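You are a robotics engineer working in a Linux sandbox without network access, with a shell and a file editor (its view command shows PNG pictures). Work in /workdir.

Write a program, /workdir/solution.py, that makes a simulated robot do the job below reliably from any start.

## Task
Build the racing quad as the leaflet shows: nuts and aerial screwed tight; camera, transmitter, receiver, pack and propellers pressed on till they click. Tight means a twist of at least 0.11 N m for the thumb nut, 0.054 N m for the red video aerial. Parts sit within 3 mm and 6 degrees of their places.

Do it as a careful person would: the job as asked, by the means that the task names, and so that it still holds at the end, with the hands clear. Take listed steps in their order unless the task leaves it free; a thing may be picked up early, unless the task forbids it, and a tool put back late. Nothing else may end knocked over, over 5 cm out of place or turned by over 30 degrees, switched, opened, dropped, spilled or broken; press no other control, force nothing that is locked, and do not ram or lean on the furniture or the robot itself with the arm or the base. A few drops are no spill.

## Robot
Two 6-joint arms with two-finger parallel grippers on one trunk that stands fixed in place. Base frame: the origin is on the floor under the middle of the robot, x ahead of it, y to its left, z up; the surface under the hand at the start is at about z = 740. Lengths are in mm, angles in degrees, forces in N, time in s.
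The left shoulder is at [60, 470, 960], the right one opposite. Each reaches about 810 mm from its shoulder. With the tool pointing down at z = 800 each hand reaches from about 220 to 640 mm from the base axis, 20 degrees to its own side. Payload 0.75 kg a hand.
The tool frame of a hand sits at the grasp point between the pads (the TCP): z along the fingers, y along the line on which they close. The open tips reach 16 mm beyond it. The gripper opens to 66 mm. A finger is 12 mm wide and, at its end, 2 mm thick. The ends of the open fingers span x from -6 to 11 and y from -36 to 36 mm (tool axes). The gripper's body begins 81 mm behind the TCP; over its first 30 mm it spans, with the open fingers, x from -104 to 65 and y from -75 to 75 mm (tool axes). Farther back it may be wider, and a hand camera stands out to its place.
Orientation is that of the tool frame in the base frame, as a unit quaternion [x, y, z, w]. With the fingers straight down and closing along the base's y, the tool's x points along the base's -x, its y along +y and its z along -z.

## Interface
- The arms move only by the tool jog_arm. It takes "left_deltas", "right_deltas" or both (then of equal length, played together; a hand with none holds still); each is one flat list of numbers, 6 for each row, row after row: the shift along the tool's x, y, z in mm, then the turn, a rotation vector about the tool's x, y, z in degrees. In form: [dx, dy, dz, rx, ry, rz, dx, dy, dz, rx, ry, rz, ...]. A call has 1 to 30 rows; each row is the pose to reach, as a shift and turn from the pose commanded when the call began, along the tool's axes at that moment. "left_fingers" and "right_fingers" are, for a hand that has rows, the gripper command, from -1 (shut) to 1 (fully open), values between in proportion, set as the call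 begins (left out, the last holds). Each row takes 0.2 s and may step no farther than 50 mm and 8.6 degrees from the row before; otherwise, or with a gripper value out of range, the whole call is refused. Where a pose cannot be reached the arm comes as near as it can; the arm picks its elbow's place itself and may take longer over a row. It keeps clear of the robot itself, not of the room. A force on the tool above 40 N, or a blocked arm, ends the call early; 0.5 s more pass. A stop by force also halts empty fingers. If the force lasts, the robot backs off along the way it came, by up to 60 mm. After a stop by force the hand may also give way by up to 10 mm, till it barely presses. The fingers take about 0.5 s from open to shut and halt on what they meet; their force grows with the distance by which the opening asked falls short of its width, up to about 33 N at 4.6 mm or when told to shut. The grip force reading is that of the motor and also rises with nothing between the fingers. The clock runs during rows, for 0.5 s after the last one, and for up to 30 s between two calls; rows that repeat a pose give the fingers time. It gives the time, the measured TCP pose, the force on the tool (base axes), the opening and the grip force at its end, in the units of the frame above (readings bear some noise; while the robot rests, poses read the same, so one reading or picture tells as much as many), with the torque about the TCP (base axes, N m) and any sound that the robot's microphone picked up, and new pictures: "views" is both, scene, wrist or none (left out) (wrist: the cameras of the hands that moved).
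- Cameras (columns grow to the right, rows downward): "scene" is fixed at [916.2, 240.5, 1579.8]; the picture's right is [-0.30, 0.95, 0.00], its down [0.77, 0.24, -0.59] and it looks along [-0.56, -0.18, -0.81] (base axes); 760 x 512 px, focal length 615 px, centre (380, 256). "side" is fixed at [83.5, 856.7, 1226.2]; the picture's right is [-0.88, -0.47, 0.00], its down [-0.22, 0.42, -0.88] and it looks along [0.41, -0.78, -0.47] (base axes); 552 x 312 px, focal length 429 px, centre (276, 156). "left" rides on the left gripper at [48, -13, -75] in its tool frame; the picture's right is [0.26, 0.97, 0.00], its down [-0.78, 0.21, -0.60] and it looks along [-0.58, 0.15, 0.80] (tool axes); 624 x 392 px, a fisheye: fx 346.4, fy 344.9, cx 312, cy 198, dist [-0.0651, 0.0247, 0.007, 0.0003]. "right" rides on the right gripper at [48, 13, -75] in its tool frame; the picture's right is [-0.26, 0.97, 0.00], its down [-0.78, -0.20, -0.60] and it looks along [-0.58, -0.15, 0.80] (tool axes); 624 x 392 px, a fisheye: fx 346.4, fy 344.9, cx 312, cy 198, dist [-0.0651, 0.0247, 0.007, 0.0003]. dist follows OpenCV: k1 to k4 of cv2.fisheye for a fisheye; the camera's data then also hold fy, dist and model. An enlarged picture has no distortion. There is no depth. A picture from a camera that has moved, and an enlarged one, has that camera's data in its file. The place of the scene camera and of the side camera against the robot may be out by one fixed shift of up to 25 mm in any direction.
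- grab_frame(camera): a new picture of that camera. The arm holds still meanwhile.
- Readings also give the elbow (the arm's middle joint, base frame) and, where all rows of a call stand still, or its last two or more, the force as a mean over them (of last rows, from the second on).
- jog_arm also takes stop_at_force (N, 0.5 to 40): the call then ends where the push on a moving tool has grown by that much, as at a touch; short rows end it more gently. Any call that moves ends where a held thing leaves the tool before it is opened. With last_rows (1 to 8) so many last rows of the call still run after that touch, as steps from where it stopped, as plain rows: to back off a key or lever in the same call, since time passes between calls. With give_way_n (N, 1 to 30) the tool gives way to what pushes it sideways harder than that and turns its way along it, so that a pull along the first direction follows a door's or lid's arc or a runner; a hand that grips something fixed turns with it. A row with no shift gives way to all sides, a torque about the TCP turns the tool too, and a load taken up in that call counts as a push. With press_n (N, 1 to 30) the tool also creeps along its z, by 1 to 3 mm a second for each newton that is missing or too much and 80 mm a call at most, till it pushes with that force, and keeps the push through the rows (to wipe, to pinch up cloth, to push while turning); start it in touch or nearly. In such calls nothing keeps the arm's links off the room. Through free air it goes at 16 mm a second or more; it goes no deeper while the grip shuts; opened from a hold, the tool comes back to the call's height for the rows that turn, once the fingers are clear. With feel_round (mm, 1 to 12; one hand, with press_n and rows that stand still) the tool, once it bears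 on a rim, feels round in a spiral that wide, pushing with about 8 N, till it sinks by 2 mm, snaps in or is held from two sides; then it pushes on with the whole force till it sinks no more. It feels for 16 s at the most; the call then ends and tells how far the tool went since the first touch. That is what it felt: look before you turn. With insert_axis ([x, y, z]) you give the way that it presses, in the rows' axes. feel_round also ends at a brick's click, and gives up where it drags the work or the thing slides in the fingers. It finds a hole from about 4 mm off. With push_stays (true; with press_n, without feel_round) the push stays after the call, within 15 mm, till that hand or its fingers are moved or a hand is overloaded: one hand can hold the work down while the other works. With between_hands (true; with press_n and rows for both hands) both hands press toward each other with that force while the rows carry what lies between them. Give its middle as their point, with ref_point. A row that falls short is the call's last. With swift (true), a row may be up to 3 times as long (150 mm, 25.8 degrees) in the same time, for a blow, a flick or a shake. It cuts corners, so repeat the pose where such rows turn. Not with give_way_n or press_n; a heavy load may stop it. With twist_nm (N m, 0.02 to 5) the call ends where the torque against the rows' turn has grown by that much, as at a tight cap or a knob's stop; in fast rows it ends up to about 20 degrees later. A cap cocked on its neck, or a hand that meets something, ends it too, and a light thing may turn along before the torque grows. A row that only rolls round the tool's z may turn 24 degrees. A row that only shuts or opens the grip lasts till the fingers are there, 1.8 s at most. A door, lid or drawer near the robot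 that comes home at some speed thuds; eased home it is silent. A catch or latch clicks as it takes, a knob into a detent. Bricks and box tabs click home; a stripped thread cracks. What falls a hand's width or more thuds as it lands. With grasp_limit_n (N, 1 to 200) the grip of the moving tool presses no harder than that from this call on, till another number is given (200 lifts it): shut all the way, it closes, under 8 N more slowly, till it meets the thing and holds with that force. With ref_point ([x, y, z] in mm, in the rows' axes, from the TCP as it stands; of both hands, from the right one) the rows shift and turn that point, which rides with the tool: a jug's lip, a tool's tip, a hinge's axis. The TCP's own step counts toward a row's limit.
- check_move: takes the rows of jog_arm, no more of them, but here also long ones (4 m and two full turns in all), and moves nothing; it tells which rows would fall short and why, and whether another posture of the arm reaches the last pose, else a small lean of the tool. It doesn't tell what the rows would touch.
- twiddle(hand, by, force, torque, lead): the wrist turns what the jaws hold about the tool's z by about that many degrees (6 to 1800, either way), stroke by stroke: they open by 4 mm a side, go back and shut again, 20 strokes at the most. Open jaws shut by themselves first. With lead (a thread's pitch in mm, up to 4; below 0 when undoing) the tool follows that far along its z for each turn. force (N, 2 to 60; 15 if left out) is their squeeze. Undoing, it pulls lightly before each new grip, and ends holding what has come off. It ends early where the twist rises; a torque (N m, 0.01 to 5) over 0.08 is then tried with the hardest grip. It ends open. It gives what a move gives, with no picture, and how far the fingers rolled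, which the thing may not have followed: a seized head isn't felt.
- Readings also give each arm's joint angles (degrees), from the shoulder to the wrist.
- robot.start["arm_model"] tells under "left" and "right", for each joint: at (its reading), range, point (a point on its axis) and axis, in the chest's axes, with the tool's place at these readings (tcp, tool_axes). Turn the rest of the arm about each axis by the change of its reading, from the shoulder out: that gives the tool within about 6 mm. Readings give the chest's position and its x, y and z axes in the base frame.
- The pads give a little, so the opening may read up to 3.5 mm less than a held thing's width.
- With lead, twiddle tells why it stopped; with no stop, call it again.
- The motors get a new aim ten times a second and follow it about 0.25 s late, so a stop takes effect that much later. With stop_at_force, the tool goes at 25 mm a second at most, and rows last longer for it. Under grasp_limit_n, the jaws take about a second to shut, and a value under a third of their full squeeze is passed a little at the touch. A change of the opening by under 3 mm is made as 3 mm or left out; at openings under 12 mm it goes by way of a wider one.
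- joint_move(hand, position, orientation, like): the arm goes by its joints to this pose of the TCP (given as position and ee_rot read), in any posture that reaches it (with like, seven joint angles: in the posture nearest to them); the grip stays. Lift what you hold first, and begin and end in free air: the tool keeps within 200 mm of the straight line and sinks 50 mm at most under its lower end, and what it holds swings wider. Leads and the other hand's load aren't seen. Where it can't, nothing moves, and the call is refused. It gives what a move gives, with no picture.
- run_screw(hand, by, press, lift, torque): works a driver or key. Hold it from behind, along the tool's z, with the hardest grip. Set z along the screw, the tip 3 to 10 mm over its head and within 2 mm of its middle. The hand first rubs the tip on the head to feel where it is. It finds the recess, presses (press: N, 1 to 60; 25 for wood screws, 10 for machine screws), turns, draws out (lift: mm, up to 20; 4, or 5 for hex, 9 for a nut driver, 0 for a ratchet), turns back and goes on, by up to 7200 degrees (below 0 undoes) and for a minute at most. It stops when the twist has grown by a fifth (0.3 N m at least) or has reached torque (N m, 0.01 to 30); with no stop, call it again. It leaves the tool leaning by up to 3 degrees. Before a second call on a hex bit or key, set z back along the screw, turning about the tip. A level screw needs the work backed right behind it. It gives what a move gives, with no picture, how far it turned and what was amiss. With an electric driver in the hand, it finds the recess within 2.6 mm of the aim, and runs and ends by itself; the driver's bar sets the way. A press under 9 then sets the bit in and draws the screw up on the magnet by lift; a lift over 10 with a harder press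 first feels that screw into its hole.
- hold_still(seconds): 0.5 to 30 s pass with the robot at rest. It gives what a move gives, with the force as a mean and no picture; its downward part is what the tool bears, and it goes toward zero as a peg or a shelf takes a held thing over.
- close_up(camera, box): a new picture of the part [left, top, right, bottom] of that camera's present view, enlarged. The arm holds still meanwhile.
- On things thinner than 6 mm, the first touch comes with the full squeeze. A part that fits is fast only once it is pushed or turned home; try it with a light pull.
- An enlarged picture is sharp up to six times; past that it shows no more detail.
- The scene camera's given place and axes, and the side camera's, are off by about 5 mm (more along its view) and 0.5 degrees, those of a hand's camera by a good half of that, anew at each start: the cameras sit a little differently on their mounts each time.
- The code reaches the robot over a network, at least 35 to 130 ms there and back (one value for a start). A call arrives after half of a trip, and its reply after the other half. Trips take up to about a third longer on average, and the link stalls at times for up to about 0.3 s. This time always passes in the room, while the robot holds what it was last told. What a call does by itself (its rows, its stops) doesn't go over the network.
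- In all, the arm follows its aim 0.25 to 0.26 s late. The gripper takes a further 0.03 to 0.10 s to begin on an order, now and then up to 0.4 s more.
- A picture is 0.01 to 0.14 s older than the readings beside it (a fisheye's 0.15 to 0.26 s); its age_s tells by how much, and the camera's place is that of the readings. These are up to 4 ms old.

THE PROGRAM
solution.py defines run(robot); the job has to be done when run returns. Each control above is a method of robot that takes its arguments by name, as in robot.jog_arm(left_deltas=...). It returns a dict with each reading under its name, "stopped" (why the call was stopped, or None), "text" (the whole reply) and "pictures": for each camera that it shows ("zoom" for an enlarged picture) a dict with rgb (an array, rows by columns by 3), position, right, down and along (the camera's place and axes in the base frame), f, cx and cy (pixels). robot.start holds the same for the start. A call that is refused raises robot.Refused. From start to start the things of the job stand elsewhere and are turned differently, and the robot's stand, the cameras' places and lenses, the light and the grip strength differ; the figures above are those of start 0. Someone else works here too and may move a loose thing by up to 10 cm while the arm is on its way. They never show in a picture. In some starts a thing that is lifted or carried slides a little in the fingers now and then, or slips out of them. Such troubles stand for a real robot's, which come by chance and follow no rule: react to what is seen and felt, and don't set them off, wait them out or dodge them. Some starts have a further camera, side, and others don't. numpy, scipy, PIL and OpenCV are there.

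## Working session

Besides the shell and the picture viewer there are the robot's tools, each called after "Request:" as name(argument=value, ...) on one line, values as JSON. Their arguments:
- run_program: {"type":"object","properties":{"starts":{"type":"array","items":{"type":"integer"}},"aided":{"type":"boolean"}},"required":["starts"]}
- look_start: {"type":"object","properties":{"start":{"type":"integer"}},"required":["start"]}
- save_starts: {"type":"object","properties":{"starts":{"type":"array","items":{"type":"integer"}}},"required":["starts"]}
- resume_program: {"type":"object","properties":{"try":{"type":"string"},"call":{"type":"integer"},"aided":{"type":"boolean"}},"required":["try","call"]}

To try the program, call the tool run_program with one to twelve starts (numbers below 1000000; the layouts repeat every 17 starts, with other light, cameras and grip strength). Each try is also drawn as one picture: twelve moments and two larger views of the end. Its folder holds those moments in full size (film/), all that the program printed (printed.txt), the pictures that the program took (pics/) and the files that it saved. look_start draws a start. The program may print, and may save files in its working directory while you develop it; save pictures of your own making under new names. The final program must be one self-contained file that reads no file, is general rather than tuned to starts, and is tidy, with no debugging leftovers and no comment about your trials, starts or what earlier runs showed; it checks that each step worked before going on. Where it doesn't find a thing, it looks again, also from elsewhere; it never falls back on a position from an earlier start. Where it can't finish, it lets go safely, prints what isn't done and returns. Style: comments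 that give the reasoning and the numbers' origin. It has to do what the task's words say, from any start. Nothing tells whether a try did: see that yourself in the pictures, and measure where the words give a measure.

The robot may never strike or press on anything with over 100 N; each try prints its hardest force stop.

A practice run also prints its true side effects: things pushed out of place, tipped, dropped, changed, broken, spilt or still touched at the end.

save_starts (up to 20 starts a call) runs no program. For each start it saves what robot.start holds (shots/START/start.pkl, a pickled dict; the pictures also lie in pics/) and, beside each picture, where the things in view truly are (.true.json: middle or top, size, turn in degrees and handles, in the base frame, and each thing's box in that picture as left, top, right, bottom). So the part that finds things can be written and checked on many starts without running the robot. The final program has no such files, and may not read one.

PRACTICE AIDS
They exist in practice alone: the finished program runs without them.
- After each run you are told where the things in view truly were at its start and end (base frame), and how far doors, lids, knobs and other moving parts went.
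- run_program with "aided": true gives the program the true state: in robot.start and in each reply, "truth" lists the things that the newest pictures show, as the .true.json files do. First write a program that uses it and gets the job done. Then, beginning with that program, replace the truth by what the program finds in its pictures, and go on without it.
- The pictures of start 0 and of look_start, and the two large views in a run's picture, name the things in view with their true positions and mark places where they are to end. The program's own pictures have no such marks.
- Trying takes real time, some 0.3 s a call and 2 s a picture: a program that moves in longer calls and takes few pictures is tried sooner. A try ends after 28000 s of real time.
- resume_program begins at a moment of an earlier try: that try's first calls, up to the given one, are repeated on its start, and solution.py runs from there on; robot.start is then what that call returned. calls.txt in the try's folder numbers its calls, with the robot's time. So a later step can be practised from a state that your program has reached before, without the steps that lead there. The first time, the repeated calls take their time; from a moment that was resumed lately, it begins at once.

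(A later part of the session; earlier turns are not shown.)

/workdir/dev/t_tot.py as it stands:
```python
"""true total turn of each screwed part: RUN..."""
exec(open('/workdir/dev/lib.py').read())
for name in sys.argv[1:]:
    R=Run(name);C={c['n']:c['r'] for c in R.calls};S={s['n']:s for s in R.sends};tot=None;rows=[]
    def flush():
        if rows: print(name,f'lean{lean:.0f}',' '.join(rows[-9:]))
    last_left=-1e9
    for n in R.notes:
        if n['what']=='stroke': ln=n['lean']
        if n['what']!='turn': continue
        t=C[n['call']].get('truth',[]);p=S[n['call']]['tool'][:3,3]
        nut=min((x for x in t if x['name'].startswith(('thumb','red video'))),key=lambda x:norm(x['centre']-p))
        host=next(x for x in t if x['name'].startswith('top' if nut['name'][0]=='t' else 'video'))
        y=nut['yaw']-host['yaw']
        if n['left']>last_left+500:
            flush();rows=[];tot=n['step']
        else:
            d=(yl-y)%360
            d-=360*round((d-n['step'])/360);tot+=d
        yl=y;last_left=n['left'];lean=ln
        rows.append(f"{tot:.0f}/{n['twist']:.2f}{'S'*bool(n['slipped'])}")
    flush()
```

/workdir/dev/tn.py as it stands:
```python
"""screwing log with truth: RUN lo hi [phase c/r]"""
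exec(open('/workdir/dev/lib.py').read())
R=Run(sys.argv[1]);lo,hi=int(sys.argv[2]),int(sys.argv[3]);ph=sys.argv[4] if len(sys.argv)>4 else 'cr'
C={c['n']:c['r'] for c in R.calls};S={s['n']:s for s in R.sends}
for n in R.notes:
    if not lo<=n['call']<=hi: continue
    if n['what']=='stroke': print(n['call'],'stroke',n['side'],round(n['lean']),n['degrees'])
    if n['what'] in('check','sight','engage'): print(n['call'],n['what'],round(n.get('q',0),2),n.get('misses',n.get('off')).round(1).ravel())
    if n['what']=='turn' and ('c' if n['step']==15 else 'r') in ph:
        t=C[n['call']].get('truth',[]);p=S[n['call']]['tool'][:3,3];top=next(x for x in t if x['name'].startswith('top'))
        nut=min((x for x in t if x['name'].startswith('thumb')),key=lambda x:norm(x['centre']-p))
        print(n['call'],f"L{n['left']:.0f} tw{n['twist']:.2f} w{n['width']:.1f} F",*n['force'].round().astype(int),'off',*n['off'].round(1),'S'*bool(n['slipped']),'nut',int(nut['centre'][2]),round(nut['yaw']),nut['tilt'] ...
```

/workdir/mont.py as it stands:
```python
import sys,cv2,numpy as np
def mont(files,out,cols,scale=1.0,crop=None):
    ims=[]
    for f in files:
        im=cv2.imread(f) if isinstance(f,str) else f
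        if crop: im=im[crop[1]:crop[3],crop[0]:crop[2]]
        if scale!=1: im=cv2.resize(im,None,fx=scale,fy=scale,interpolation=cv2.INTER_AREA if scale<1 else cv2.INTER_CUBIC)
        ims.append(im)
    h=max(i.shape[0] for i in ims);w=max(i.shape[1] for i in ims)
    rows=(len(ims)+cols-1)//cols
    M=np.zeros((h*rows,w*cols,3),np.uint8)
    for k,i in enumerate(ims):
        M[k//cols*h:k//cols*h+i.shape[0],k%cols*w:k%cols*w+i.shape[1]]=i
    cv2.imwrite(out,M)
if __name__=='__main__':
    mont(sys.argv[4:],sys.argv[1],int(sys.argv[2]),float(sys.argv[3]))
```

```bash
cd /workdir && python3 dev/t_tot.py 027_start12; python3 dev/tn.py 027_start12 338 523 | cut -c1-190 | head -80
```

```text
027_start12 lean20 2123/-0.05 2138/-0.00 2153/-0.01 2167/0.04 2179/0.02 2190/0.16 2191/0.12S 2191/0.11S 2191/0.04S
342 sight 0.84 [-0.   0.   0.   1.1 -0.1  1.4]
378 engage 0 [1.4 1.8 8.2]
385 engage 0 [-0.8  0.1  3.3]
387 stroke right 30 125
394 L2015 tw0.03 w12.9 F -1 -2 5 off -2.0 1.0 -3.3  nut 799 -104 0 top 480 -51 793 -91 0
399 L1880 tw-0.00 w12.6 F -3 -2 7 off -1.7 0.9 -1.7  nut 799 133 0 top 480 -51 793 -91 0
404 L1745 tw0.00 w12.6 F -2 -2 7 off -1.0 0.9 -3.3  nut 799 5 0 top 480 -51 793 -92 0
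413 L1610 tw0.01 w12.9 F -3 -4 6 off -1.7 0.9 -4.1  nut 799 -121 0 top 480 -50 793 -92 0
418 L1475 tw0.03 w12.9 F -2 -2 5 off -1.6 0.5 -2.5  nut 798 118 0 top 480 -51 793 -92 0
423 L1340 tw0.01 w12.6 F -4 -4 7 off -2.1 1.9 -4.2  nut 798 -4 0 top 480 -49 793 -92 0
428 L1205 tw0.03 w12.6 F -2 -4 7 off -1.8 1.1 -4.2  nut 798 -132 0 top 480 -49 793 -92 0
435 L1070 tw-0.02 w12.6 F -2 -3 4 off -1.7 0.8 -3.2  nut 798 88 0 top 480 -50 793 -92 0
442 L935 tw0.04 w12.6 F -1 -1 3 off -1.6 0.5 -3.2  nut 797 -46 0 top 480 -50 793 -92 0
447 L800 tw-0.04 w12.6 F -2 -3 6 off -0.6 0.7 -1.8  nut 797 180 0 top 480 -50 793 -92 0
452 L665 tw0.04 w12.6 F -2 -3 5 off -0.7 0.7 -2.8  nut 797 48 0 top 480 -50 793 -92 0
457 L530 tw0.00 w12.9 F -2 -2 6 off -1.2 0.6 -2.3  nut 797 -78 0 top 480 -51 793 -92 0
462 L395 tw0.00 w13.3 F -1 -3 4 off -0.9 0.5 -2.2  nut 796 157 0 top 480 -51 793 -92 0
467 L260 tw0.04 w12.6 F -4 -3 8 off -2.2 1.2 -2.1  nut 796 43 0 top 480 -50 793 -92 0
472 L125 tw0.07 w12.6 F -3 -4 8 off -1.4 0.6 -2.2  nut 796 -85 0 top 480 -49 793 -92 0
477 L80 tw-0.07 w12.9 F 5 3 1 off -0.4 0.9 -1.3  nut 796 -134 1 top 480 -50 793 -92 1
480 stroke right 20 90
485 L65 tw-0.09 w12.2 F 3 2 3 off -0.0 -0.7 -0.5  nut 796 -142 0 top 479 -50 793 -92 0
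486 L50 tw-0.06 w12.2 F 6 4 3 off -0.6 -0.2 -0.5  nut 796 -156 0 top 479 -50 793 -92 0
487 L35 tw-0.04 w12.2 F -1 -2 7 off -1.2 0.0 -0.8  nut 796 -170 0 top 479 -50 793 -92 0
488 L20 tw-0.06 w12.2 F -4 -4 7 off -1.4 0.1 -0.9  nut 796 175 0 top 479 -50 793 -92 0
489 L5 tw-0.02 w12.2 F -4 -4 8 off -1.4 0.4 -1.0  nut 796 161 0 top 479 -50 793 -92 0
490 L-10 tw-0.05 w12.2 F -4 -4 8 off -1.4 0.3 -1.0  nut 796 146 0 top 479 -50 793 -92 0
495 L-25 tw-0.02 w12.2 F 6 4 1 off 0.0 -0.4 -0.3  nut 796 131 0 top 480 -50 793 -92 0
496 L-40 tw0.03 w12.2 F 4 3 4 off -0.5 -0.2 -0.4  nut 796 117 0 top 480 -50 793 -92 0
497 L-55 tw-0.06 w12.2 F -2 -2 6 off -0.6 0.1 -0.9  nut 796 102 0 top 480 -50 793 -92 0
498 L-70 tw-0.02 w12.2 F -2 -2 6 off -1.2 0.0 -0.7  nut 796 87 0 top 480 -50 793 -92 0
499 L-85 tw-0.01 w12.2 F -3 -3 7 off -1.0 0.3 -0.9  nut 796 72 0 top 480 -50 793 -92 0
500 L-100 tw-0.05 w12.2 F -4 -4 7 off -1.1 0.2 -0.9  nut 795 57 0 top 480 -50 793 -92 0
505 L-115 tw-0.00 w12.2 F 4 3 2 off 0.4 0.5 1.1  nut 795 42 0 top 479 -50 793 -92 0
506 L-130 tw-0.01 w12.2 F 6 5 1 off 0.0 0.4 1.0  nut 795 27 0 top 479 -50 793 -92 0
507 L-145 tw0.04 w12.2 F -3 -3 9 off 0.1 0.5 0.3  nut 795 13 0 top 479 -50 793 -92 0
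508 L-160 tw0.02 w12.2 F -4 -4 9 off -0.0 0.3 0.1  nut 795 0 0 top 479 -50 793 -93 0
509 L-175 tw0.16 w12.2 F -3 -2 8 off -0.3 -0.0 0.1  nut 795 -11 0 top 479 -50 793 -93 0
510 L-190 tw0.12 w12.9 F -3 -3 7 off -0.6 0.1 -0.6 S nut 795 -12 0 top 479 -49 793 -93 0
515 L-205 tw0.11 w12.9 F -2 -2 5 off -1.4 -0.2 -1.0 S nut 795 -12 0 top 479 -49 793 -93 0
520 L-220 tw0.04 w12.9 F -4 -4 8 off -0.7 -0.1 -0.9 S nut 795 -12 0 top 479 -49 793 -93 0
```

```bash
cd /workdir; cat src/l_look.py
```

```text
# ============================================================================
# Getting about and looking: the survey, close looks, and the search for what
# is not where it was.
# ============================================================================
DOWN = np.diag([-1.0, 1, -1])           # the fingers down, the camera on the side away from the robot
# For each picture of an arm's survey: its aim from the mat's middle (y to the arm's own side),
# its distance, and how far it looks aside from the shoulder's line and off the vertical.
SURVEY = [(-150, 380, 290, -10, 22), (-30, 320, 300, 50, 32), (100, 380, 300, 10, 25), (100, 190, 310, 20, 28),
          (-30, 230, 290, -50, 30), (-150, 190, 290, 25, 22), (-150, 0, 300, -15, 25), (-30, 90, 300, 35, 32),
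          (90, 10, 320, 0, 30)]


def mat_in_scene(data):
    """Roughly the middle of the mat: where a rectangle of its size is bluer than the wood around."""
    picture = Picture(data, pose(np.array([data[k] for k in ("right", "down", "along")]).T, data["position"]))
    places = np.dstack(np.meshgrid(np.arange(160, 820, 4.0), np.arange(-680, 680, 4.0), [MAT], indexing="ij"))
    pixels = picture.project(places)[0]
    red, green, blue = np.moveaxis(lookup(picture.rgb.astype(np.float32), pixels), -1, 0)
    seen = (picture.inside(pixels) & (green > 70)).astype(np.float32)
    tint = np.clip((blue - red) / (green + 20), -0.4, 0.1) * seen
    inner, outer = (np.array([cv2.boxFilter(layer, -1, tuple(int(n) for n in (MAT_HALF[::-1] + rim) / 2), normalize=False)
                              for layer in (tint, seen)]) for rim in (0, 36))
    contrast = inner[0] / (inner[1] + 50) - (outer - inner)[0] / ((outer - inner)[1] + 50)
    contrast[(np.abs(places[..., :2] - (480, 0)) > (110, 200)).any(-1)] = -np.inf
    return places.reshape(-1, 3)[contrast.argmax(), :2]


def widened(covariance, lever):
    """The covariance of a pose anew for a point so far away."""
    return carry(lever) @ covariance @ carry(lever).T


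class Lookout:
    """Both arms and the bench: it moves the hands about and keeps track of the parts."""

    def __init__(self, robot):
        self.arms = [Arm(robot, "left"), Arm(robot, "right")]
        self.bench = Bench(mat_in_scene(robot.start["pictures"]["scene"]))
        self.parked = set()

    # ---------------------------------------------------------------- travel
    def park(self, arm):
        """Up and back beside its own shoulder, where the other arm never comes."""
        if arm not in self.parked:
            self._go(arm, arm.joints(pose(DOWN, (300, 430 * arm.sign, 1040))), 0)
            self.parked.add(arm)

    def travel(self, arm, goal, opening=None):
        if leeway(goal) < -1:
            return False
        for other in self.arms:
            if other is not arm:
                self.park(other)
        self.parked.discard(arm)
        return self._go(arm, goal, 3, opening)

    def _go(self, arm, goal, rest, opening=None):
        """Go on after a stop, unless it was for a part that slipped out."""
        for _ in range(3):
            if self._cross(arm, goal, rest, opening):
                return True
            if not arm.reply["stopped"] or arm.held and not arm.holding:
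                break
        return False

    def _cross(self, arm, goal, rest, opening):
        """By the joints, and as low as is safe: straight up at both ends, then the shoulder raised if need be."""
        relief = self.bench.relief(arm.held)
        load = apply(arm.in_hand, arm.held.shape.edge_points[:150]) if arm.held else None
        width = max(arm.width, opening or 0)

        def lift(q):
            ways = [arm.joints(shift(0, 0, height) @ arm.tool_at(q)) for height in (15, 30, 45, 60)]
            ways = np.array([q] + [way for way in ways if leeway(way) > 0])
            clear = relief.passes(arm.calibration.tool(ways), width, load)
            return list(ways[:clear.argmax() + 1 if clear.any() else None])

        up, down = lift(arm.q), lift(goal)[::-1]
        for raised in (0, 2, 4, 6, 9, 12, 16, 20):
            across = np.linspace(up[-1], down[0], 30) - raised * np.eye(6)[1]
            if relief.passes(arm.calibration.tool(across), width, load).all():
                break
        options = {} if opening is None else {arm.side + "_fingers": 2 * opening / OPEN - 1}
        return arm.follow(up[1:] + [across[0], across[-1]] + down, 26 if arm.held else 38, rest, **options)

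    def viewpoint(self, arm, target, distance, wish=None, earlier=()):
        """Joint angles for a picture of the target: along the wish, or else unlike the earlier pictures."""
        ray = unit((-0.42, 0.13 * arm.sign, 0.9))       # it passes well clear of the open fingers
        turn, dip, roll = (a.ravel() for a in np.meshgrid(
            np.arange(0, 360, 15), (20, 26, 32, 39, 47, 55), np.arange(-135, 181, 45)))
        R = spin(2, turn) @ spin(1, -dip) @ spin(2, roll) @ DOWN @ align(ray, Z)
        tools = pose(R, target - R @ (arm.mount[:3, 3] + distance * ray))
        q = arm.calibration.joints(tools, 0)
        cost = np.abs(q - arm.q).max(1) / 90 + (np.maximum(15 - leeway(q), 0) / 10) ** 2
        if wish is None:
            # Straight down, the lamps glare in the parts' tops.
            cost += ((dip - 30) / 16) ** 2
            for picture in earlier:
                apart = np.degrees(np.arccos(np.clip(R @ ray @ unit(target - picture.camera[:3, 3]), -1, 1)))
                cost += (np.maximum(45 - apart, 0) / 14) ** 2
        else:
            cost += 150 * (1 - R @ ray @ wish) + np.abs(roll) / 90
        order = np.argsort(np.where(leeway(q) > 5, cost, np.inf))[:min(200, (leeway(q) > 5).sum())]
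        order = order[self.bench.relief().passes(tools[order], OPEN)] if len(order) else order
        return arm.joints(tools[order[0]]) if len(order) else None

    # ------------------------------------------------------------ calibration
    def measure_fingers(self, arm):
        """The camera sits a little off its given place; the fingers in its picture tell by how much.

        By touch, the fingers are 2.8 mm farther along the line of sight than their outline suggests.
        """
        arm.fingers(22)
        arm.send([arm.aim] * 3)
        picture = arm.zoom(apply(arm.tool, (0, 0, 5)), 55)
        picture.camera, picture.blockers = EYE, []
        pair = Shape([s for side in (-1, 1) for s in finger(side, arm.width).solids[:2]], 1)
        only = pair.edge_points[:, 2] > -20
        found = fit(pair, inv(arm.mount), [picture], belief(0.4, 2.5), 5, most=1000, only=only)
        if found.edges > 0.4:
            arm.calibration.mount = inv(found.T @ shift(-2, 0.5 * arm.sign, 1.9))
        return found.edges > 0.4

    def survey(self, arm):
        """Pictures of this arm's half of the bench."""
        pictures = []
        for x, y, distance, aside, dip in SURVEY:
            target = np.r_[self.bench.middle + (x, y * arm.sign), MAT]
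            wish = rot(Z, heading(target - arm.shoulder) + aside * arm.sign) @ rot(Y, -dip) @ -Z
            q = self.viewpoint(arm, target, distance, wish)
            if q is not None and self.travel(arm, q, OPEN):
                pictures.append(arm.zoom())
        return pictures

    def calibrate(self, arm, pictures):
        """Learn the arm's errors from the grid in its first pictures, and give these their true cameras."""
        calibration = arm.calibration
        for round_ in range(3):
            fixes = []
            for picture in pictures:
                picture.camera = calibration.tool(picture.q) @ arm.mount
                grid = Grid(picture)
                prior = np.linalg.inv(calibration.doubt(picture.q)) / (4 if round_ == 1 else 1)
                found = grid.usable and (grid.track(picture.camera, prior) if round_ else grid.search(picture.camera))
                if found:
                    fixes.append((picture.q, found[0], np.linalg.inv(found[1] + belief(30, 100))))
                    picture.camera = found[0]
            if len(fixes) < 4:
                return False
            calibration.fixes = fixes
            calibration.learn(3) if round_ else calibration.begin()
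        return True

    def begin(self):
        """Calibrate both arms, tie them together by the base plate, and find the parts."""
        pictures, bench = [], self.bench
        for arm in self.arms:
            mine = []
            for attempt in range(3):
                for x in (-20, 70):
                    q = self.viewpoint(arm, np.r_[bench.middle + (x, 150 * arm.sign), MAT], 260)
                    if attempt or q is None or self.travel(arm, q) and self.measure_fingers(arm):
                        break
                mine += self.survey(arm)
                wide = 70 + 60 * attempt
                found = self.calibrate(arm, mine) and find_all(
                    [BASE], mine, bench.middle - (wide + 60, wide), bench.middle + (wide + 60, wide), bench.on_mat, [])
                if found:
                    break
            else:
                return False
            base = found[0][1].T
            if bench.base.T is None:
                self.bench = bench = Bench(base[:2, 3], base)
            # The grid leaves each arm's world in doubt by whole squares.
            step = np.r_[PITCH * np.round((bench.base.T - base)[:2, 3] / PITCH), 0]
            arm.calibration.shoulder = arm.calibration.shoulder + step
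            for picture in mine:
                picture.camera = shift(step) @ picture.camera
            pictures += mine
        self.recognise(pictures, *bench.box)
        if len(bench.loose()) < len(KIT):
            pictures = self.sweep() + pictures[::2]
            self.recognise(pictures, *bench.box)
        bench.note_clutter(pictures)
        return True

    # ---------------------------------------------------------------- looking
    def snap(self, arm, target=None, radius=70.0, host=None, free=True):
        """A picture whose camera is placed by the grid, and then by the edges of a thing whose pose is known.

        'Free' pictures, taken with the hand touching nothing, also better the calibration.
        """
        picture = arm.zoom(target, radius)
        doubt = arm.calibration.doubt(arm.q) * (2 if free else 9)
        grid = Grid(picture, self.bench.on_mat)
        found = grid.usable and grid.track(picture.camera, np.linalg.inv(doubt))
        if found:
            picture.camera, information = found
            doubt = np.linalg.inv(information + np.linalg.inv(doubt))
            if free:
                arm.calibration.fixes.append((arm.q, picture.camera, np.linalg.inv(information + belief(30, 100))))
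                arm.calibration.learn(1)
        if host:
            held = [(arm.held.shape, picture.camera @ inv(arm.mount) @ arm.in_hand)] if arm.held else []
            others = nearby(host.shape, host.T, self.bench.others(host, arm.held)) + held
            doubt = widened(doubt, host.centre - picture.camera[:3, 3]) + np.linalg.inv(belief(0.3, 0.4))
            picture.host = fit(host.shape, host.T, [picture], np.linalg.inv(doubt), 2.5, others, 900)
            if picture.host.edges > 0.35:
                picture.camera = host.T @ inv(picture.host.T) @ picture.camera
        arm.truly(picture.camera)
        return picture

    def nearest(self, point):
        """The arm for a look at a point: the nearer one, or the one that is out if it is nearly as near."""
        def effort(arm):
            return max(norm(point - arm.shoulder), 660) - 30 * (arm not in self.parked)

        return min((arm for arm in self.arms if not arm.held), key=effort)

    def look(self, target, radius, count, distance, earlier=(), arm=None, host=None):
        """So many pictures of a place, from different sides."""
        arm, pictures = arm or self.nearest(target), []
        for _ in range(count):
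            for farther in (0, 40, 90):
                q = self.viewpoint(arm, target, distance + farther, earlier=[*earlier, *pictures])
                if q is not None:
                    break
            if q is not None and self.travel(arm, q, OPEN):
                pictures.append(self.snap(arm, target, radius, host))
        return pictures

    def recognise(self, pictures, low, high):
        """Check the loose parts that these pictures show within a box, and find those that are missing."""
        bench = self.bench
        for thing in bench.loose():
            points = apply(thing.T, thing.shape.face_points[:30])
            if (low < thing.centre[:2]).all() and (thing.centre[:2] < high).all() \
                    and sum(picture.shows(points).mean() for picture in pictures) > 1.5 \
                    and not best_fit(thing.kind, [thing.T], pictures, bench.others(thing)):
                bench.lose(thing)
        missing = [thing for thing in bench.things if thing.T is None]
        for kind, found in find_all([thing.kind for thing in missing], pictures, low, high, bench.on_mat, bench.others()):
            thing = min((thing for thing in missing if thing.kind is kind and thing.T is None),
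                        key=lambda thing: norm((thing.last - found.T)[:3, 3]))
            thing.T = bench.rested(kind, found.T, 3.5)
            bench.explain(thing)

    def inspect(self, thing, arm=None):
        """Measure a loose part from near by.  False if it is not there."""
        kind, pictures = thing.kind, []
        radius = max(thing.shape.radius + 20, 55)
        for count in (3 if kind.aliases[3:] else 2, 2):
            pictures += self.look(thing.centre, radius, count, max(165, 2.4 * radius), pictures, arm)
            others = self.bench.others(thing)
            found = pictures and best_fit(kind, [thing.T], pictures, others, True)
            if not found:
                found = pictures and find_all([kind], pictures, thing.centre[:2] - 70, thing.centre[:2] + 70,
                                              self.bench.on_mat, others)
                found = found and found[0][1]
            if found and found.quality > 0.5:
                break
        if not found:
            self.bench.lose(thing)
            return False
        found = fit(thing.shape, found.T, pictures, belief(3, 1.5), 1.5, nearby(thing.shape, found.T, others), 900)
        thing.T = self.bench.rested(kind, found.T, 1.2)
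        return True

    def search(self, thing):
        """Look for a part round its last place, on top of other things too, and then all over the bench."""
        bench, kind = self.bench, thing.kind
        low, high = bench.box
        last = apply(thing.last, thing.shape.centre)
        if last[2] > 0:
            pictures = []
            for dx, dy in ((0, 0), (-55, -55), (-55, 55), (55, 55), (55, -55)):
                target = np.r_[np.clip(last[:2] + (dx, dy), low + 50, high - 60), MAT]
                pictures += self.look(target, 200, 1, 250, pictures[-2:])
            self.recognise(pictures, np.maximum(last[:2] - 150, low), np.minimum(last[:2] + 150, high))
            if thing.T is None:
                pictures += self.look(np.r_[last[:2], MAT + 25], 110, 3, 190)
                found = find_fallen(kind, thing.last, pictures, bench.on_mat, bench.others())
                note(what='fallen', q=found and found.quality, T=found and found.T)
                thing.T = found and found.T
        if thing.T is None:
            self.recognise(self.sweep(), low, high)
        return thing.T is not None

    def sweep(self):
        """Pictures of the whole bench, nearer than those of the survey."""
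        pictures = []
        for arm in sorted(self.arms, key=lambda arm: arm in self.parked):
            for x, y in itertools.product((-150, -20, 100), (390, 280, 170, 50)):
                target = np.r_[self.bench.middle + (x, (440 - y if x == -20 else y) * arm.sign), MAT]
                pictures += self.look(target, 200, 1, 250, pictures[-2:], arm)
        return pictures
```

```bash
cd /workdir && cat src/j_bench.py src/k_plan.py src/i_kit.py
```

```text
# ============================================================================
# What lies on the bench, and how much room it leaves a hand.
# ============================================================================
MAT_HALF = np.array([150.0, 390.0])     # the jig is in the middle of the mat
LEAFLET = 172.0                         # this far behind the jig's middle it rises, leaning away at 45 degrees


class Thing:
    """A part: its pose (None while it is not known) and, once it is mounted, its seat."""

    def __init__(self, kind, T=None):
        self.kind, self.shape, self.T, self.seat = kind, kind.shape, T, None
        self.last = shift(0, 0, -999)   # where it was when it went missing
        self.fresh = True               # it still lies where it was first seen
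        self.failed = []                # grips that did not work

    @property
    def centre(self):
        return apply(self.T, self.shape.centre)


def skin(solids, step):
    """Points about a step apart all over the sides of four-sided solids."""
    points = []
    for solid in solids:
        for face in solid.faces:
            a, b, c, d = solid.vertices[list(face)]
            u, v = (np.linspace(0, 1, int(max(norm(p), norm(q)) / step) + 2)[:, None]
                    for p, q in ((b - a, c - d), (d - a, c - b)))
            points.append(((1 - v[:, None]) * (a + u * (b - a)) + v[:, None] * (d + u * (c - d))).reshape(-1, 3))
    return np.unique(np.concatenate(points).round(1), axis=0)


FINGER_SKIN = np.r_[skin(FINGERS[1].solids[:1], 5.5), skin(FINGERS[1].solids[1:], 11)]
BODY_SKIN = skin([Solid("black", rect(*box[:4]), *box[4:]) for box in BODY_BOXES], 22)
SLACK = 5.0                             # each open finger stands this far off the part


class Relief:
    """The height of everything, on a 1 mm grid, with its outlines grown by several margins."""

    LOW, HIGH = np.array([0, -660]), np.array([900, 660])
    MARGINS = (2, 4, 7, 16)

    def __init__(self, heights):
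        self.maps = {}
        for k in range(1, self.MARGINS[-1] + 1):
            heights = cv2.dilate(heights, cv2.getStructuringElement(cv2.MORPH_CROSS if k % 2 else cv2.MORPH_RECT, (3, 3)))
            if k in self.MARGINS:
                self.maps[k] = heights

    @classmethod
    def cells(cls, points):
        size = cls.HIGH - cls.LOW
        x, y = (np.clip(points[..., k] + (0.5 - cls.LOW[k]), 0, size[k] - 1).astype(np.int32) for k in (0, 1))
        return x * size[1] + y

    def over(self, points, margin):
        """The least height of each set of points over the relief."""
        return (points[..., 2] - self.maps[margin].take(self.cells(points))).min(-1)

    def finger_room(self, tools, openings, margins=(2,)):
        """The least height of the fingers over the relief, for each pose and each margin."""
        local = FINGER_SKIN + np.minimum(openings, OPEN)[:, None, None] / 2 * Y
        local = np.concatenate([local, local * (1, -1, 1)], 1).astype(np.float32)
        points = local @ np.swapaxes(tools[:, :3, :3], 1, 2).astype(np.float32) + tools[:, None, :3, 3].astype(np.float32)
        cells = self.cells(points)
        return [(points[..., 2] - self.maps[margin].take(cells)).min(-1) for margin in margins]

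    def crowding(self, tools, widths, least):
        """A cost for each pose of a hand round so wide a part; infinite without room for the least slack."""
        cost = np.full(len(tools), np.inf)
        body = apply(tools.astype(np.float32), BODY_SKIN)
        free = np.nonzero(self.over(body, 7) > 3)[0]
        tight = self.finger_room(tools[free], widths[free] + 2 * least)[0]
        free, tight = free[tight > 0.8], tight[tight > 0.8]
        wide = np.array(self.finger_room(tools[free], widths[free] + 2 * SLACK, self.MARGINS[:3]))
        cost[free] = 0.6 * np.maximum(2 - tight, 0) + (1.5, 1, 0.4) @ (wide < 0.5) \
            + 0.1 * np.clip(12 - self.over(body[free], 16), 0, 12)
        return cost

    def opening(self, tool, width, least):
        """How wide to open round a part: by the full slack if there is room."""
        openings = np.minimum(width + 2 * np.linspace(SLACK, least, 4), OPEN)
        clear = self.finger_room(np.array([tool] * 4), openings)[0] > 0.5
        return float(openings[clear.argmax() if clear.any() else -1])

    def passes(self, tools, width, load=None):
        """For each pose, whether a hand and the points that it carries are well clear of everything."""
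        fingers = FINGER_SKIN + width / 2 * Y
        points = np.r_[BODY_SKIN, fingers, fingers * (1, -1, 1), np.zeros((0, 3)) if load is None else load]
        return self.over(apply(tools, points), 16) > 14


class Bench:
    """The base plate in its jig, the parts, and the fixed things around them."""

    def __init__(self, middle, base=None):
        self.base = Thing(BASE, base)
        self.things = [Thing(kind) for kind in KIT]
        self.middle = np.array(middle)
        places = np.dstack(np.meshgrid(*map(np.arange, Relief.LOW, Relief.HIGH), indexing="ij"))
        x, y = np.moveaxis(places, -1, 0)
        self.ground = np.where(self.on_mat(places), MAT, TABLE).astype(np.float32)
        behind = (x > self.middle[0] + LEAFLET) & (np.abs(y - self.middle[1]) < 220)
        self.ground[behind] += x[behind] - self.middle[0] - LEAFLET + 5
        # The robot's own platform, and the column of each arm.
        self.ground[x < 165] = 865
        self.ground[np.hypot(x - 60, np.abs(y) - 470) < 105] = 1000
        self.bare = self.on_mat(places)
        self.strange, self.site = np.zeros_like(self.bare), np.zeros_like(self.bare)

    def on_mat(self, points):
        return (np.abs(points[..., :2] - self.middle) < MAT_HALF).all(-1)

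    @property
    def box(self):
        """Where parts may lie: from the table's near edge to the leaflet, and 80 mm past the mat's ends."""
        return self.middle - (215, MAT_HALF[1] + 80), self.middle + (LEAFLET, MAT_HALF[1] + 80)

    def known(self, *but):
        return [thing for thing in [self.base] + self.things if thing.T is not None and thing not in but]

    def loose(self):
        return [thing for thing in self.things if thing.T is not None and not thing.seat]

    def lose(self, thing):
        thing.last, thing.T, thing.seat, thing.fresh = thing.T, None, None, False

    def move(self, thing, T):
        """Give a thing a new pose, and take along what is mounted on it."""
        for other in self.things:
            if other.seat and other.seat.host is thing:
                self.move(other, T @ inv(thing.T) @ other.T)
        thing.T = T

    def others(self, *but):
        return [(thing.shape, thing.T) for thing in self.known(*but)]

    def heights(self, things):
        heights = np.where(self.strange, np.maximum(self.ground, MAT + 12), self.ground)
        for thing in things:
            points = apply(thing.T, np.r_[thing.shape.face_points, thing.shape.edge_points])
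            np.maximum.at(heights.reshape(-1), Relief.cells(points), points[:, 2])
        return heights

    def footprint(self, things):
        """How far these things stand out from the ground."""
        return Relief(self.heights(things) - self.heights([]))

    def relief(self, *but):
        return Relief(self.heights(self.known(*but)))

    def floor(self, kind, T):
        """The highest ground under a part on the mat."""
        return max(MAT, self.heights([]).take(Relief.cells(apply(T, kind.shape.face_points))).max())

    def rested(self, kind, T, within):
        """The pose laid flat on the mat or the table, if no corner has to move more than so much for it."""
        corners = apply(T, kind.shape.vertices)
        flat = kind.settled(T, MAT if self.on_mat(apply(T, kind.balance)) else TABLE)
        return flat if np.linalg.norm(apply(flat, kind.shape.vertices) - corners, axis=1).max() < within else T

    def vacate(self, thing):
        """A part has left its place: the mat is bare there, unless the part stood on a rest or a pin."""
        under = self.footprint([thing])
        if thing.kind is AERIAL and thing.fresh or thing.T[2, 2] > 0.998 and thing.T[2, 3] > MAT + 5 and thing.fresh:
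            self.ground[under.maps[2] > 0] = thing.T[2, 3] + (0 if thing.kind in (MOTOR_ARM, TOP) else 10)
        else:
            self.bare |= (under.maps[16] > 0) & (self.ground == MAT)
        thing.fresh = False

    def note_clutter(self, pictures):
        """Whatever is seen on the mat and is no part is a rest or a pin, up to 12 mm high."""
        volume = Volume(pictures, *self.box, self.on_mat, self.others(), MAT + 12)
        back = np.c_[np.eye(2)[::-1], Relief.LOW - volume.low[:2]] / volume.STEP[0]
        bare, seen, wood = (cv2.warpAffine(
            volume.level(z, channel)[1], back, self.ground.shape[::-1], flags=cv2.INTER_LINEAR | cv2.WARP_INVERSE_MAP)
            for z, channel in ((MAT, -2), (MAT, -1), (MAT + 7, HUES.index("wood"))))
        inner = cv2.erode(self.bare.astype(np.uint8), np.ones((17, 17), np.uint8)) > 0
        parts = self.footprint(self.known())
        self.ground[inner & (wood > 0.5) & (parts.maps[2] == 0)] = MAT + 8
        self.strange = inner & (seen > 0.6) & (bare < 0.55 * seen) & (parts.maps[16] == 0)
        self.bare &= bare > 0.45

    def explain(self, thing):
        """A part that is found late may be what was taken for clutter."""
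        self.strange &= self.footprint([thing]).maps[16] == 0


# ============================================================================
# Planning.  A part often cannot go to its seat in one grip: it lies on its
# side, or only the other arm reaches the seat.  So the cheapest chain of grips
# is sought, with the part set down on bare mat in between.
# ============================================================================
Plan = collections.namedtuple("Plan", "cost arm grip start goal direct")
RELAY = 3.0                             # the cost of one more setting down


def awkwardness(arm, tools):
    """A cost for each pose of the tool; infinite where the arm cannot be there, and 40 mm higher."""
    q = arm.calibration.joints(tools, 0)
    room = np.minimum(leeway(q), leeway(arm.calibration.joints(shift(0, 0, 40) @ tools, 0)) + 2)
    lean = np.degrees(np.arccos(np.clip(-tools[..., 2, 2], -1, 1)))
    dip = np.degrees(np.arccos(np.clip(-(tools[..., :3, :3] @ arm.mount[:3, 2])[..., 2], -1, 1)))
    # A nearly straight elbow or wrist moves coarsely, and a camera that looks along the bench sees little.
    cost = (lean / 40) ** 2 + (dip / 70) ** 4 + (np.maximum(36 - q[..., 2] + CRANK, 0) / 12) ** 2 \
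        + (np.maximum(35 - q[..., 4], 0) / 15) ** 2 + (np.maximum(15 - room, 0) / 12) ** 2
    return np.where(room > 4, cost, np.inf)


def grip_costs(arms, kind, poses, relief, slack=3.0, slope=0.45):
    """The cost of each grip (last index) for each arm (middle index) on a part in each of these poses.

    The open fingers need 'slack' mm each, and the line on which they close may rise by 'slope'.
    """
    grips = kind.grips
    costs = np.full((len(poses), len(arms), len(grips.tools)), np.inf)
    down = np.einsum("ki,gij->kgj", poses[:, 2, :3], grips.tools[:, :3, :3])
    usable = (down[..., 2] < -0.6) & (np.abs(down[..., 1]) < slope) & np.isfinite(grips.costs)
    k, g = np.nonzero(usable)
    tools = poses[k] @ grips.tools[g]
    each = np.stack([awkwardness(arm, tools) for arm in arms], 1) + (grips.costs[g] + 5 * down[k, g, 1] ** 2)[:, None]
    reached = np.nonzero(np.isfinite(each).any(1))[0]
    for part in np.array_split(reached, len(reached) // 300 + 1):
        each[part] += relief.crowding(tools[part], grips.widths[g[part]], slack)[:, None]
    costs[k, :, g] = each
    return costs


def free_spots(bench, thing, arms, aside, uneven=False):
    """Poses on bare mat in which to set a part down: for each turn, the best for both arms and for either.

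    A part that is to stay 'aside' keeps off the quad's site, and if it can, out of the strip that the quad fills.
    If 'uneven' ground will do, it may also lie on the rests that other parts have left.
    """
    kind, poses = thing.kind, []
    heights = bench.heights(bench.known(thing))
    free = bench.bare & (heights <= MAT)
    if uneven:
        free |= (Relief(bench.ground).maps[16] > MAT) & (heights == bench.heights([])) & (np.abs(heights - MAT - 6) < 7)
    free &= ~(bench.site & aside)
    room = cv2.distanceTransform(cv2.morphologyEx(free.astype(np.uint8), cv2.MORPH_OPEN, np.ones((5, 5), np.uint8)),
                                 cv2.DIST_L2, 3)
    places = np.stack(np.meshgrid(*(m + np.arange(-h, h, 12) for m, h in zip(bench.middle, MAT_HALF)), [MAT]), -1)
    places = places.reshape(-1, 3)
    far = np.array([np.linalg.norm(places - arm.shoulder, axis=1) for arm in arms])
    wishes = np.array([np.maximum(far.max(0), 540)] + [np.abs(d - 480) + 0.3 * far.max(0) for d in far])
    wishes += 6 * aside * np.maximum(145 + kind.shape.radius / 2 - np.abs(places[:, 1] - bench.middle[1]), 0)
    # Set down upright, or lying as it does, or on a flat side.
    rests = [rest for rest in kind.rests if rest[2, 2] > 0.99
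             or kind is not AERIAL and np.abs(rest[2, :3]).max() > 0.98 and rest[2, 2] > -0.5]
    lying = kind.grounded(kind.settled(thing.T, 0)[:3, :3])
    rests += [lying] * all(angle(rest[2, :3], lying[2, :3]) > 8 for rest in rests)
    points = np.r_[kind.shape.edge_points[:60], kind.shape.face_points[:40]]
    for rest in rests:
        for turn in range(0, 360, 20) if kind.turns or rest[2, 2] < 0.99 else (0,):
            T = pose(rot(Z, turn)) @ rest
            least = room.take(Relief.cells(places[:, None] + apply(T, points))).min(1)
            for wish, count in zip(wishes, (3, 1, 1)):
                worth = np.where(least > 9, 3 * np.minimum(least, 35) - wish, -np.inf)
                for _ in range(count):
                    best = worth.argmax()
                    if np.isfinite(worth[best]):
                        poses.append(shift(places[best] + 12 * uneven * Z) @ T)
                        worth[np.linalg.norm(places - places[best], axis=1) < 90] = -np.inf
    return np.reshape(poses, (-1, 4, 4))


def first_grips(arms, thing, relief):
    """The poses that a lying part may have once the fingers have shut on it, and the grips' costs for each.

    Fingers that close askew turn a loose part into line with them: about the vertical
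    if it has the room, and a tall part also about a level axis.
    """
    kind, T = thing.kind, thing.T
    turns = [(Z, a) for a in ((0,) if kind in (NUT, AERIAL, PURPLE, GREEN) else (0, -14, 14, -28, 28))]
    tips = [(X, 0)] + [(axis, a) for axis in T[:3, :3].T if abs(axis[2]) < 0.5 for a in (-20, 20)] * (kind is PACK)
    centre, points = apply(T, kind.balance), kind.shape.edge_points[:300]
    least = min(relief.over(apply(T, points), 2), 0) - 1
    turns = [turn for turn in turns if relief.over(apply(about(centre, rot(*turn)) @ T, points), 2) > least]
    starts = np.array([about(centre, rot(*turn) @ rot(*tip)) @ T for turn in turns for tip in tips])
    extras = np.array([(turn[1] ** 2 + tip[1] ** 2) / 100 for turn in turns for tip in tips])
    return starts, grip_costs(arms, kind, starts, relief) + extras[:, None, None]


def plan(bench, arms, thing, seat=None, without=()):
    """The first leg of the cheapest way to a seat, or with none to a place aside.

    If there is no other way, the fingertips may just touch down as they take the part, or it may go on uneven ground.
    """
    heights = bench.heights(bench.known(thing, *without))
    relief = Relief(heights)
    for uneven in (False,) if seat else (False, True):
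        goals = seat.goals() if seat else free_spots(bench, thing, arms, True, uneven)
        for around in (relief, Relief(heights - 2)):
            leg = first_leg(bench, arms, thing, goals, not seat, relief, around)
            if leg:
                return leg
    return None


def first_leg(bench, arms, thing, goals, aside, relief, around):
    kind, grips = thing.kind, thing.kind.grips
    starts, firsts = first_grips(arms, thing, around)
    first = firsts.min(0)
    for tool in thing.failed:
        first += 2.5 * (np.abs(grips.tools[:, :3, :3] - tool[:3, :3]).max((1, 2)) < 0.25)
    last = grip_costs(arms, kind, goals, relief, 3.0 if aside else 0.5)
    if not np.isfinite(first).any() or not np.isfinite(last).any():
        return None
    # The grip at the seat counts most, since that is where precision is needed.
    last *= 1 if aside else 1.5
    ahead = last.min(0)
    if (first + ahead).min() < first.min() + ahead.min() + RELAY:
        spots = np.zeros((0, 4, 4))
    else:
        spots = free_spots(bench, thing, arms, False)
    take = grip_costs(arms, kind, spots, relief)
    # Let go up to 20 degrees short of lying flat, a part drops the rest of the way.
    shorts = [(grips.rolled(k), 0.5 * k * k) for k in ((-2, -1, 0, 1, 2) if kind is not AERIAL else (0,))]
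    leave = np.min([take[..., index] + cost for index, cost in shorts], 0)
    via = np.full((len(spots) + 1, *ahead.shape), np.inf)
    for _ in range(3):
        via[:-1] = leave + RELAY + (take + np.minimum(ahead, via.min(0))).min((1, 2))[:, None, None]
    total = first + np.minimum(ahead, via.min(0))
    if not np.isfinite(total).any():
        return None
    a, g = np.unravel_index(total.argmin(), total.shape)
    start = starts[firsts[:, a, g].argmin()]
    if ahead[a, g] <= via[:, a, g].min():
        return Plan(total[a, g], arms[a], g, start, goals[last[:, a, g].argmin()], True)
    k = via[:, a, g].argmin()
    index = min(shorts, key=lambda short: take[k, a, short[0][g]] + short[1])[0]
    return Plan(total[a, g], arms[a], g, start, spots[k] @ grips.tools[index[g]] @ inv(grips.tools[g]), False)


def tumble(bench, arms, thing):
    """A leg for a part that no chain of grips sets upright: let go as nearly upright as can be, it falls the rest."""
    kind, relief = thing.kind, bench.relief(thing)
    first = grip_costs(arms, kind, thing.T[None], relief)[0]
    spots = free_spots(bench, thing, arms, False)
    spots = spots[spots[:, 2, 2] > 0.99][::4]
    for tilt in range(20, int(angle(thing.T[2, :3], Z)) - 30, 10) if len(spots) else ():
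        tilted = [kind.grounded(rot(axis, tilt)) for axis in (X, Y, -X, -Y)]
        poses = (spots[:, None] @ inv(kind.rests[0]) @ tilted).reshape(-1, 4, 4)
        total = first + grip_costs(arms, kind, shift(0, 0, 2) @ poses, relief, 3.0, 0.8)
        if np.isfinite(total).any():
            k, a, g = np.unravel_index(total.argmin(), total.shape)
            return Plan(total[k, a, g], arms[a], g, thing.T, poses[k], False)
    return None


# ============================================================================
# The parts, and where each may be gripped.
# ============================================================================
FINGERS = {side: finger(side) for side in (-1, 1)}
PAD = np.array([2.5, 0, 12.0])          # the middle of what touches: 4 mm behind the tips, in the tool's frame


class Grips:
    """All the ways to hold a shape: poses of the tool in the shape's frame, widths and costs.

    A row names the middle between two faces, their axis, their distance and a cost.
    The axis None stands for every diameter of something that is round about z.
    Each grip comes once more 2 mm shallower, for where the tips would meet the ground.
    """

    STEP = 10

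    def __init__(self, shape, rows):
        tools, extras = [], []
        for (centre, axis, width, cost), shallow in itertools.product(rows, (0, 1)):
            for y in spin(2, np.arange(10 * shallow, 360, 20)) @ Y if axis is None else (axis, -axis):
                z = np.array([rot(y, a) @ (X if y[2] else Z) for a in range(5 * shallow, 360, self.STEP)])
                R = np.stack([np.cross(y, z), np.tile(y, (len(z), 1)), z], -1)
                tools.append(pose(R, centre - R @ (PAD + 2 * shallow * Z)))
                extras += [(width, cost + 0.6 * shallow)] * len(z)
        self.tools, (self.widths, self.costs) = np.concatenate(tools), np.array(extras, float).T
        points = np.r_[shape.face_points[:250], shape.vertices]
        self.costs[self._pinched(apply(inv(self.tools), points), self.widths[:, None])] = np.inf

    @staticmethod
    def _pinched(points, widths):
        """Whether the fingers would close on something other than the faces, or the body meet the part."""
        x, y, z = np.moveaxis(points, -1, 0)
        cuts = np.array(FINGER_CUTS[::-1]).T
        x0, x1, y0 = (np.interp(z, cuts[0], column) for column in cuts[1:4])
        return ((z < 17) & (x > x0 - 1) & (x < x1 + 1) & (np.abs(y) - widths / 2 > y0 + 1.2) | (z < -55)).any(1)

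    def rolled(self, steps):
        """For each grip, the index of the one that comes in so many steps farther round its axis."""
        count, index = 360 // self.STEP, np.arange(len(self.tools))
        return index - index % count + (index + steps) % count


BASE = Kind("base plate", base_plate(), "red", (0, 0, -3))
MOTOR_ARM = Kind("motor arm", motor_arm(), "red", (80, 0, 9), grips=[
    ((36, 0, 3), Y, 13.1, 0), ((62, 0, 3), Y, 13.1, 0.2), ((72, 0, 3), Y, 13.1, 0.4),
    ((MOTOR, 0, 16), None, 24.1, 1.5), ((62, 0, 3), Z, 6.5, 2)])
CONTROLLER = Kind("speed controller", speed_controller(), "green", (2, 0, 4.5), grips=[
    ((0, 0, 6), Y, 42, 0), ((6, 0, 5.5), X, 54, 1.5)])
FLIGHT = Kind("flight controller", flight_controller(), "blue", (0, 0, 4.5), grips=[
    ((0, 0, 6), Y, 42.2, 0), ((0, 0, 5.5), X, 42, 1.5)])
CAMERA = Kind("camera", nose_camera(), "red", (-1, 0, 12), grips=[
    ((0, 0, 18), Y, 19, 0), ((0, 0, 12), Y, 19, 0.1), ((-4.45, 0, 15), X, 27.9, 0.6), ((0, 0, 12), Z, 24, 0.3)])
TRANSMITTER = Kind("transmitter", transmitter(), "gold", (0.5, 0, 8), grips=[
    ((0, 0, 11), Y, 24, 0), ((0, 0, 11), X, 22.2, 0), ((0, 0, 8), Y, 24, 0.1), ((0, 0, 8), X, 22.2, 0.1),
    ((SOCKET, 0, 23.5), None, 5.8, 2.5)])
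TOP = Kind("top plate", top_plate(), "orange", (0, 0, 2), grips=[
    ((4, 0, 9.5), Y, 41.2, 0), ((0, 0, 2), Y, 56.2, 1), ((-12, 0, 9.5), Y, 41.2, 0.5), ((20, 0, 9.5), Y, 41.2, 0.5)])
NUT = Kind("thumb nut", thumb_nut(), "gold", (0, 0, 5.525), 0, True, grips=[((0, 0, 6.8), None, 13.8, 0)], least=0.57)
PACK = Kind("pack", race_pack(), "yellow", (0.5, 0, 13), grips=[
    ((0, 0, 18), Y, 34, 0), ((-16, 0, 18), Y, 34, 1), ((16, 0, 18), Y, 34, 1), ((0, 0, 13), Y, 34, 0.3),
    ((0, 0, 13), Z, 26, 0.3)])
RECEIVER = Kind("receiver", receiver(), "cream", (0, 0, 6), 4, grips=[((0, 0, 8), X, 22, 0), ((0, 0, 8), Y, 22, 0)])
AERIAL = Kind("aerial", aerial(), "red", (0, 0, 36), 0, grips=[((0, 0, 63), None, 18, 0)])
# Its head hides its foot from a camera that looks along it, within 16 degrees.
AERIAL.grips.costs += 8 * (AERIAL.grips.tools[:, 2, :3] @ unit((48, 0, -75) - PAD) > np.cos(np.radians(16)))
PURPLE, GREEN = (Kind(colour + " propeller", propeller(colour, pitch), colour, (0, 0, 4.45), 2, True,
                      grips=[((0, 0, 6.3), X, 12.8, 0)]) for colour, pitch in (("purple", -21), ("green", 21)))
KIT = [TOP, PACK, AERIAL, FLIGHT, CONTROLLER, CAMERA, TRANSMITTER, RECEIVER] + 2 * [PURPLE, GREEN] \
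    + 4 * [MOTOR_ARM, NUT]
```

```bash
cd /workdir && df -h . /tmp | cat; du -sh runs runs/022_start3; free -m; cat dev/lib.py; cat dev/t_smoke.py; cat dev/show.py
```

```text
Filesystem      Size  Used Avail Use% Mounted on
/dev/vda        252G  5.5G   76G   7% /
/dev/vda        252G  5.5G   76G   7% /
3.8G	runs
               total        used        free      shared  buff/cache   available
Mem:            3984         346        3589          13         290        3638
Swap:              0           0           0
import os,sys,glob,pickle,json,time
os.environ['OMP_NUM_THREADS']='1';os.environ['OPENBLAS_NUM_THREADS']='1'
sys.path.insert(0,'/workdir');sys.path.insert(0,'/workdir/dev')
for _f in sorted(glob.glob('/workdir/src/*.py')): exec(compile(open(_f).read(),_f,'exec'))
np.set_printoptions(precision=2,suppress=True,linewidth=200)
from mont import mont
def draw(pic,items,others=(),im=None,crop=None,size=None):
    """items: [(shape,T)] -> BGR picture with outline points (green found, red not)"""
    im=pic.rgb[:,:,::-1].copy() if im is None else im;allp=[]
    for sh,T in items:
        l=outline(sh,T,pic,others,900)
        if len(l['index'])<6: continue
        w=max(.35,.9/np.median(l['scale']));o,m=edges_near(pic,l,2.5*w);s=(np.minimum(1.5*m,1)*np.exp(-.5*(o/w)**2)).max(1)
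        for p,k in zip(l['pixels'],s): cv2.circle(im,(int(p[0]*16),int(p[1]*16)),7,(0,255,0) if k>.4 else (255,0,255),-1,cv2.LINE_AA,4)
        allp.append(l['pixels'])
    if crop and allp:
        P=np.concatenate(allp);c=(P.min(0)+P.max(0))/2;h=min(311,(P.max(0)-P.min(0)).max()/2+15);c=np.clip(c,h,623-h)
        im=im[int(c[1]-h):int(c[1]+h),int(c[0]-h):int(c[0]+h)]
    if size: im=cv2.resize(im,(size,size),interpolation=cv2.INTER_AREA if im.shape[0]>size else cv2.INTER_CUBIC)
    return im
def err(A,B): return np.r_[np.degrees(log_rot(A[:3,:3]@B[:3,:3].T)),A[:3,3]-B[:3,3]]
class Run:
    """a try's log and pictures"""
    def __init__(s,name):
        s.dir=sorted(glob.glob(f'/workdir/runs/{name}*'),key=len)[0];s.L=pickle.load(open(s.dir+'/log.pkl','rb'));s.pics=[l for l in s.L if l['k']=='pic'];s.notes=[l for l in s.L if l['k']=='note']
        ns=[l['n'] for l in s.L if l['k']=='call' and l['name']=='close_up'];s.files=dict(zip(ns,sorted(glob.glob(s.dir+'/pics/*_zoom.png'),key=lambda f:int(f.split('/')[-1].split('_')[0]))[-len(ns):]));s.sends=[l for l in s.L if l['k']=='send'];s.calls=[l for l in s.L if l['k']=='call']
    def pic(s,l):
        if isinstance(l,int): l=next(p for p in s.pics if p['n']==l)
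        p=Picture(dict(l,rgb=cv2.imread(s.files[l['n']])[:,:,::-1].copy()),l['camera'].copy(),l['grey']);p.q,p.width,p.side,p.n,p.tag=l['q'],l['width'],l['side'],l['n'],l['tag']
        if l['blockers']: p.blockers=[(FINGERS[s],T,1.0) for s,T in zip((-1,1),l['blockers'])]
        return p
"""run an experiment's run() on the stubbed ideal robot"""
import sys
exp,lays=sys.argv[1],sys.argv[2:];sys.argv=sys.argv[:1]
src_=open('/workdir/dev/t_dry.py').read().replace('b.build();b.leave()','go(b,r,lay)')
exec(src_)
import traceback as _tb
CAP=[0];TAG=[''];checkpoint=lambda *a:None
exec(open(exp).read())
def go(b,r,lay):
    g=globals();B0=g['Builder'];g['Builder']=lambda r:b;g['layout']=lambda r:lay;Arm.zoom=lambda *a,**k:None
    run(r);g['Builder']=B0
for lay in map(int,lays): dry(lay)
exec(open('/workdir/dev/lib.py').read())
def notes(R,lo=0,hi=1e9,what=None):
    for n in R.notes:
        if lo<=n['call']<=hi and n['what']!='state' and (what is None or n['what'] in what):
            d={k:(np.round(v,2).tolist() if isinstance(v,(np.ndarray,float,np.floating)) else v) for k,v in n.items() if k not in('k','tag','what','T','call','in_hand','n')}
            if 'in_hand' in n: d['ih']=np.round(np.r_[np.degrees(log_rot(n['in_hand'][:3,:3])),n['in_hand'][:3,3]],1).tolist()
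            if 'misses' in d and len(d['misses'])>2: m=n['misses'];d['misses']=np.round(np.r_[m[0],np.abs(m).max(0)],2).tolist()
            print(n['call'],n['what'],' '.join(f'{k}={v}' for k,v in d.items()).replace(', ',' '))
KINDS={k.name:k for k in KIT+[BASE]}
def overlay(R,n,size=400,crop=False,plain=False):
    p=R.pic(n);l=next(l for l in R.pics if l['n']==n);items=[]
    for m in R.notes:
        if m.get('n')==n and 'T' in m: items.append((KINDS[m['kind']].shape,m['T']))
    im=draw(p,[] if plain else items,size=size,crop=crop);cv2.putText(im,str(n),(4,16),0,.55,(0,255,255),2);return im
def sheet(R,ns,cols=3,size=400,**k): mont([overlay(R,n,size,**k) for n in ns],'pics/m.png',cols,1)
if __name__=='__main__':
    R=Run(sys.argv[1]);a=sys.argv[2:]
    if a and a[0]=='p': sheet(R,[int(x) for x in a[1:]],min(3,len(a)-1),420 if len(a)>3 else 624)
    elif a and a[0]=='r': sheet(R,[int(x) for x in a[1:]],min(3,len(a)-1),420 if len(a)>3 else 624,plain=True)
    else: notes(R,*[int(x) for x in a[:2]],what=a[2].split(',') if len(a)>2 else None)
```

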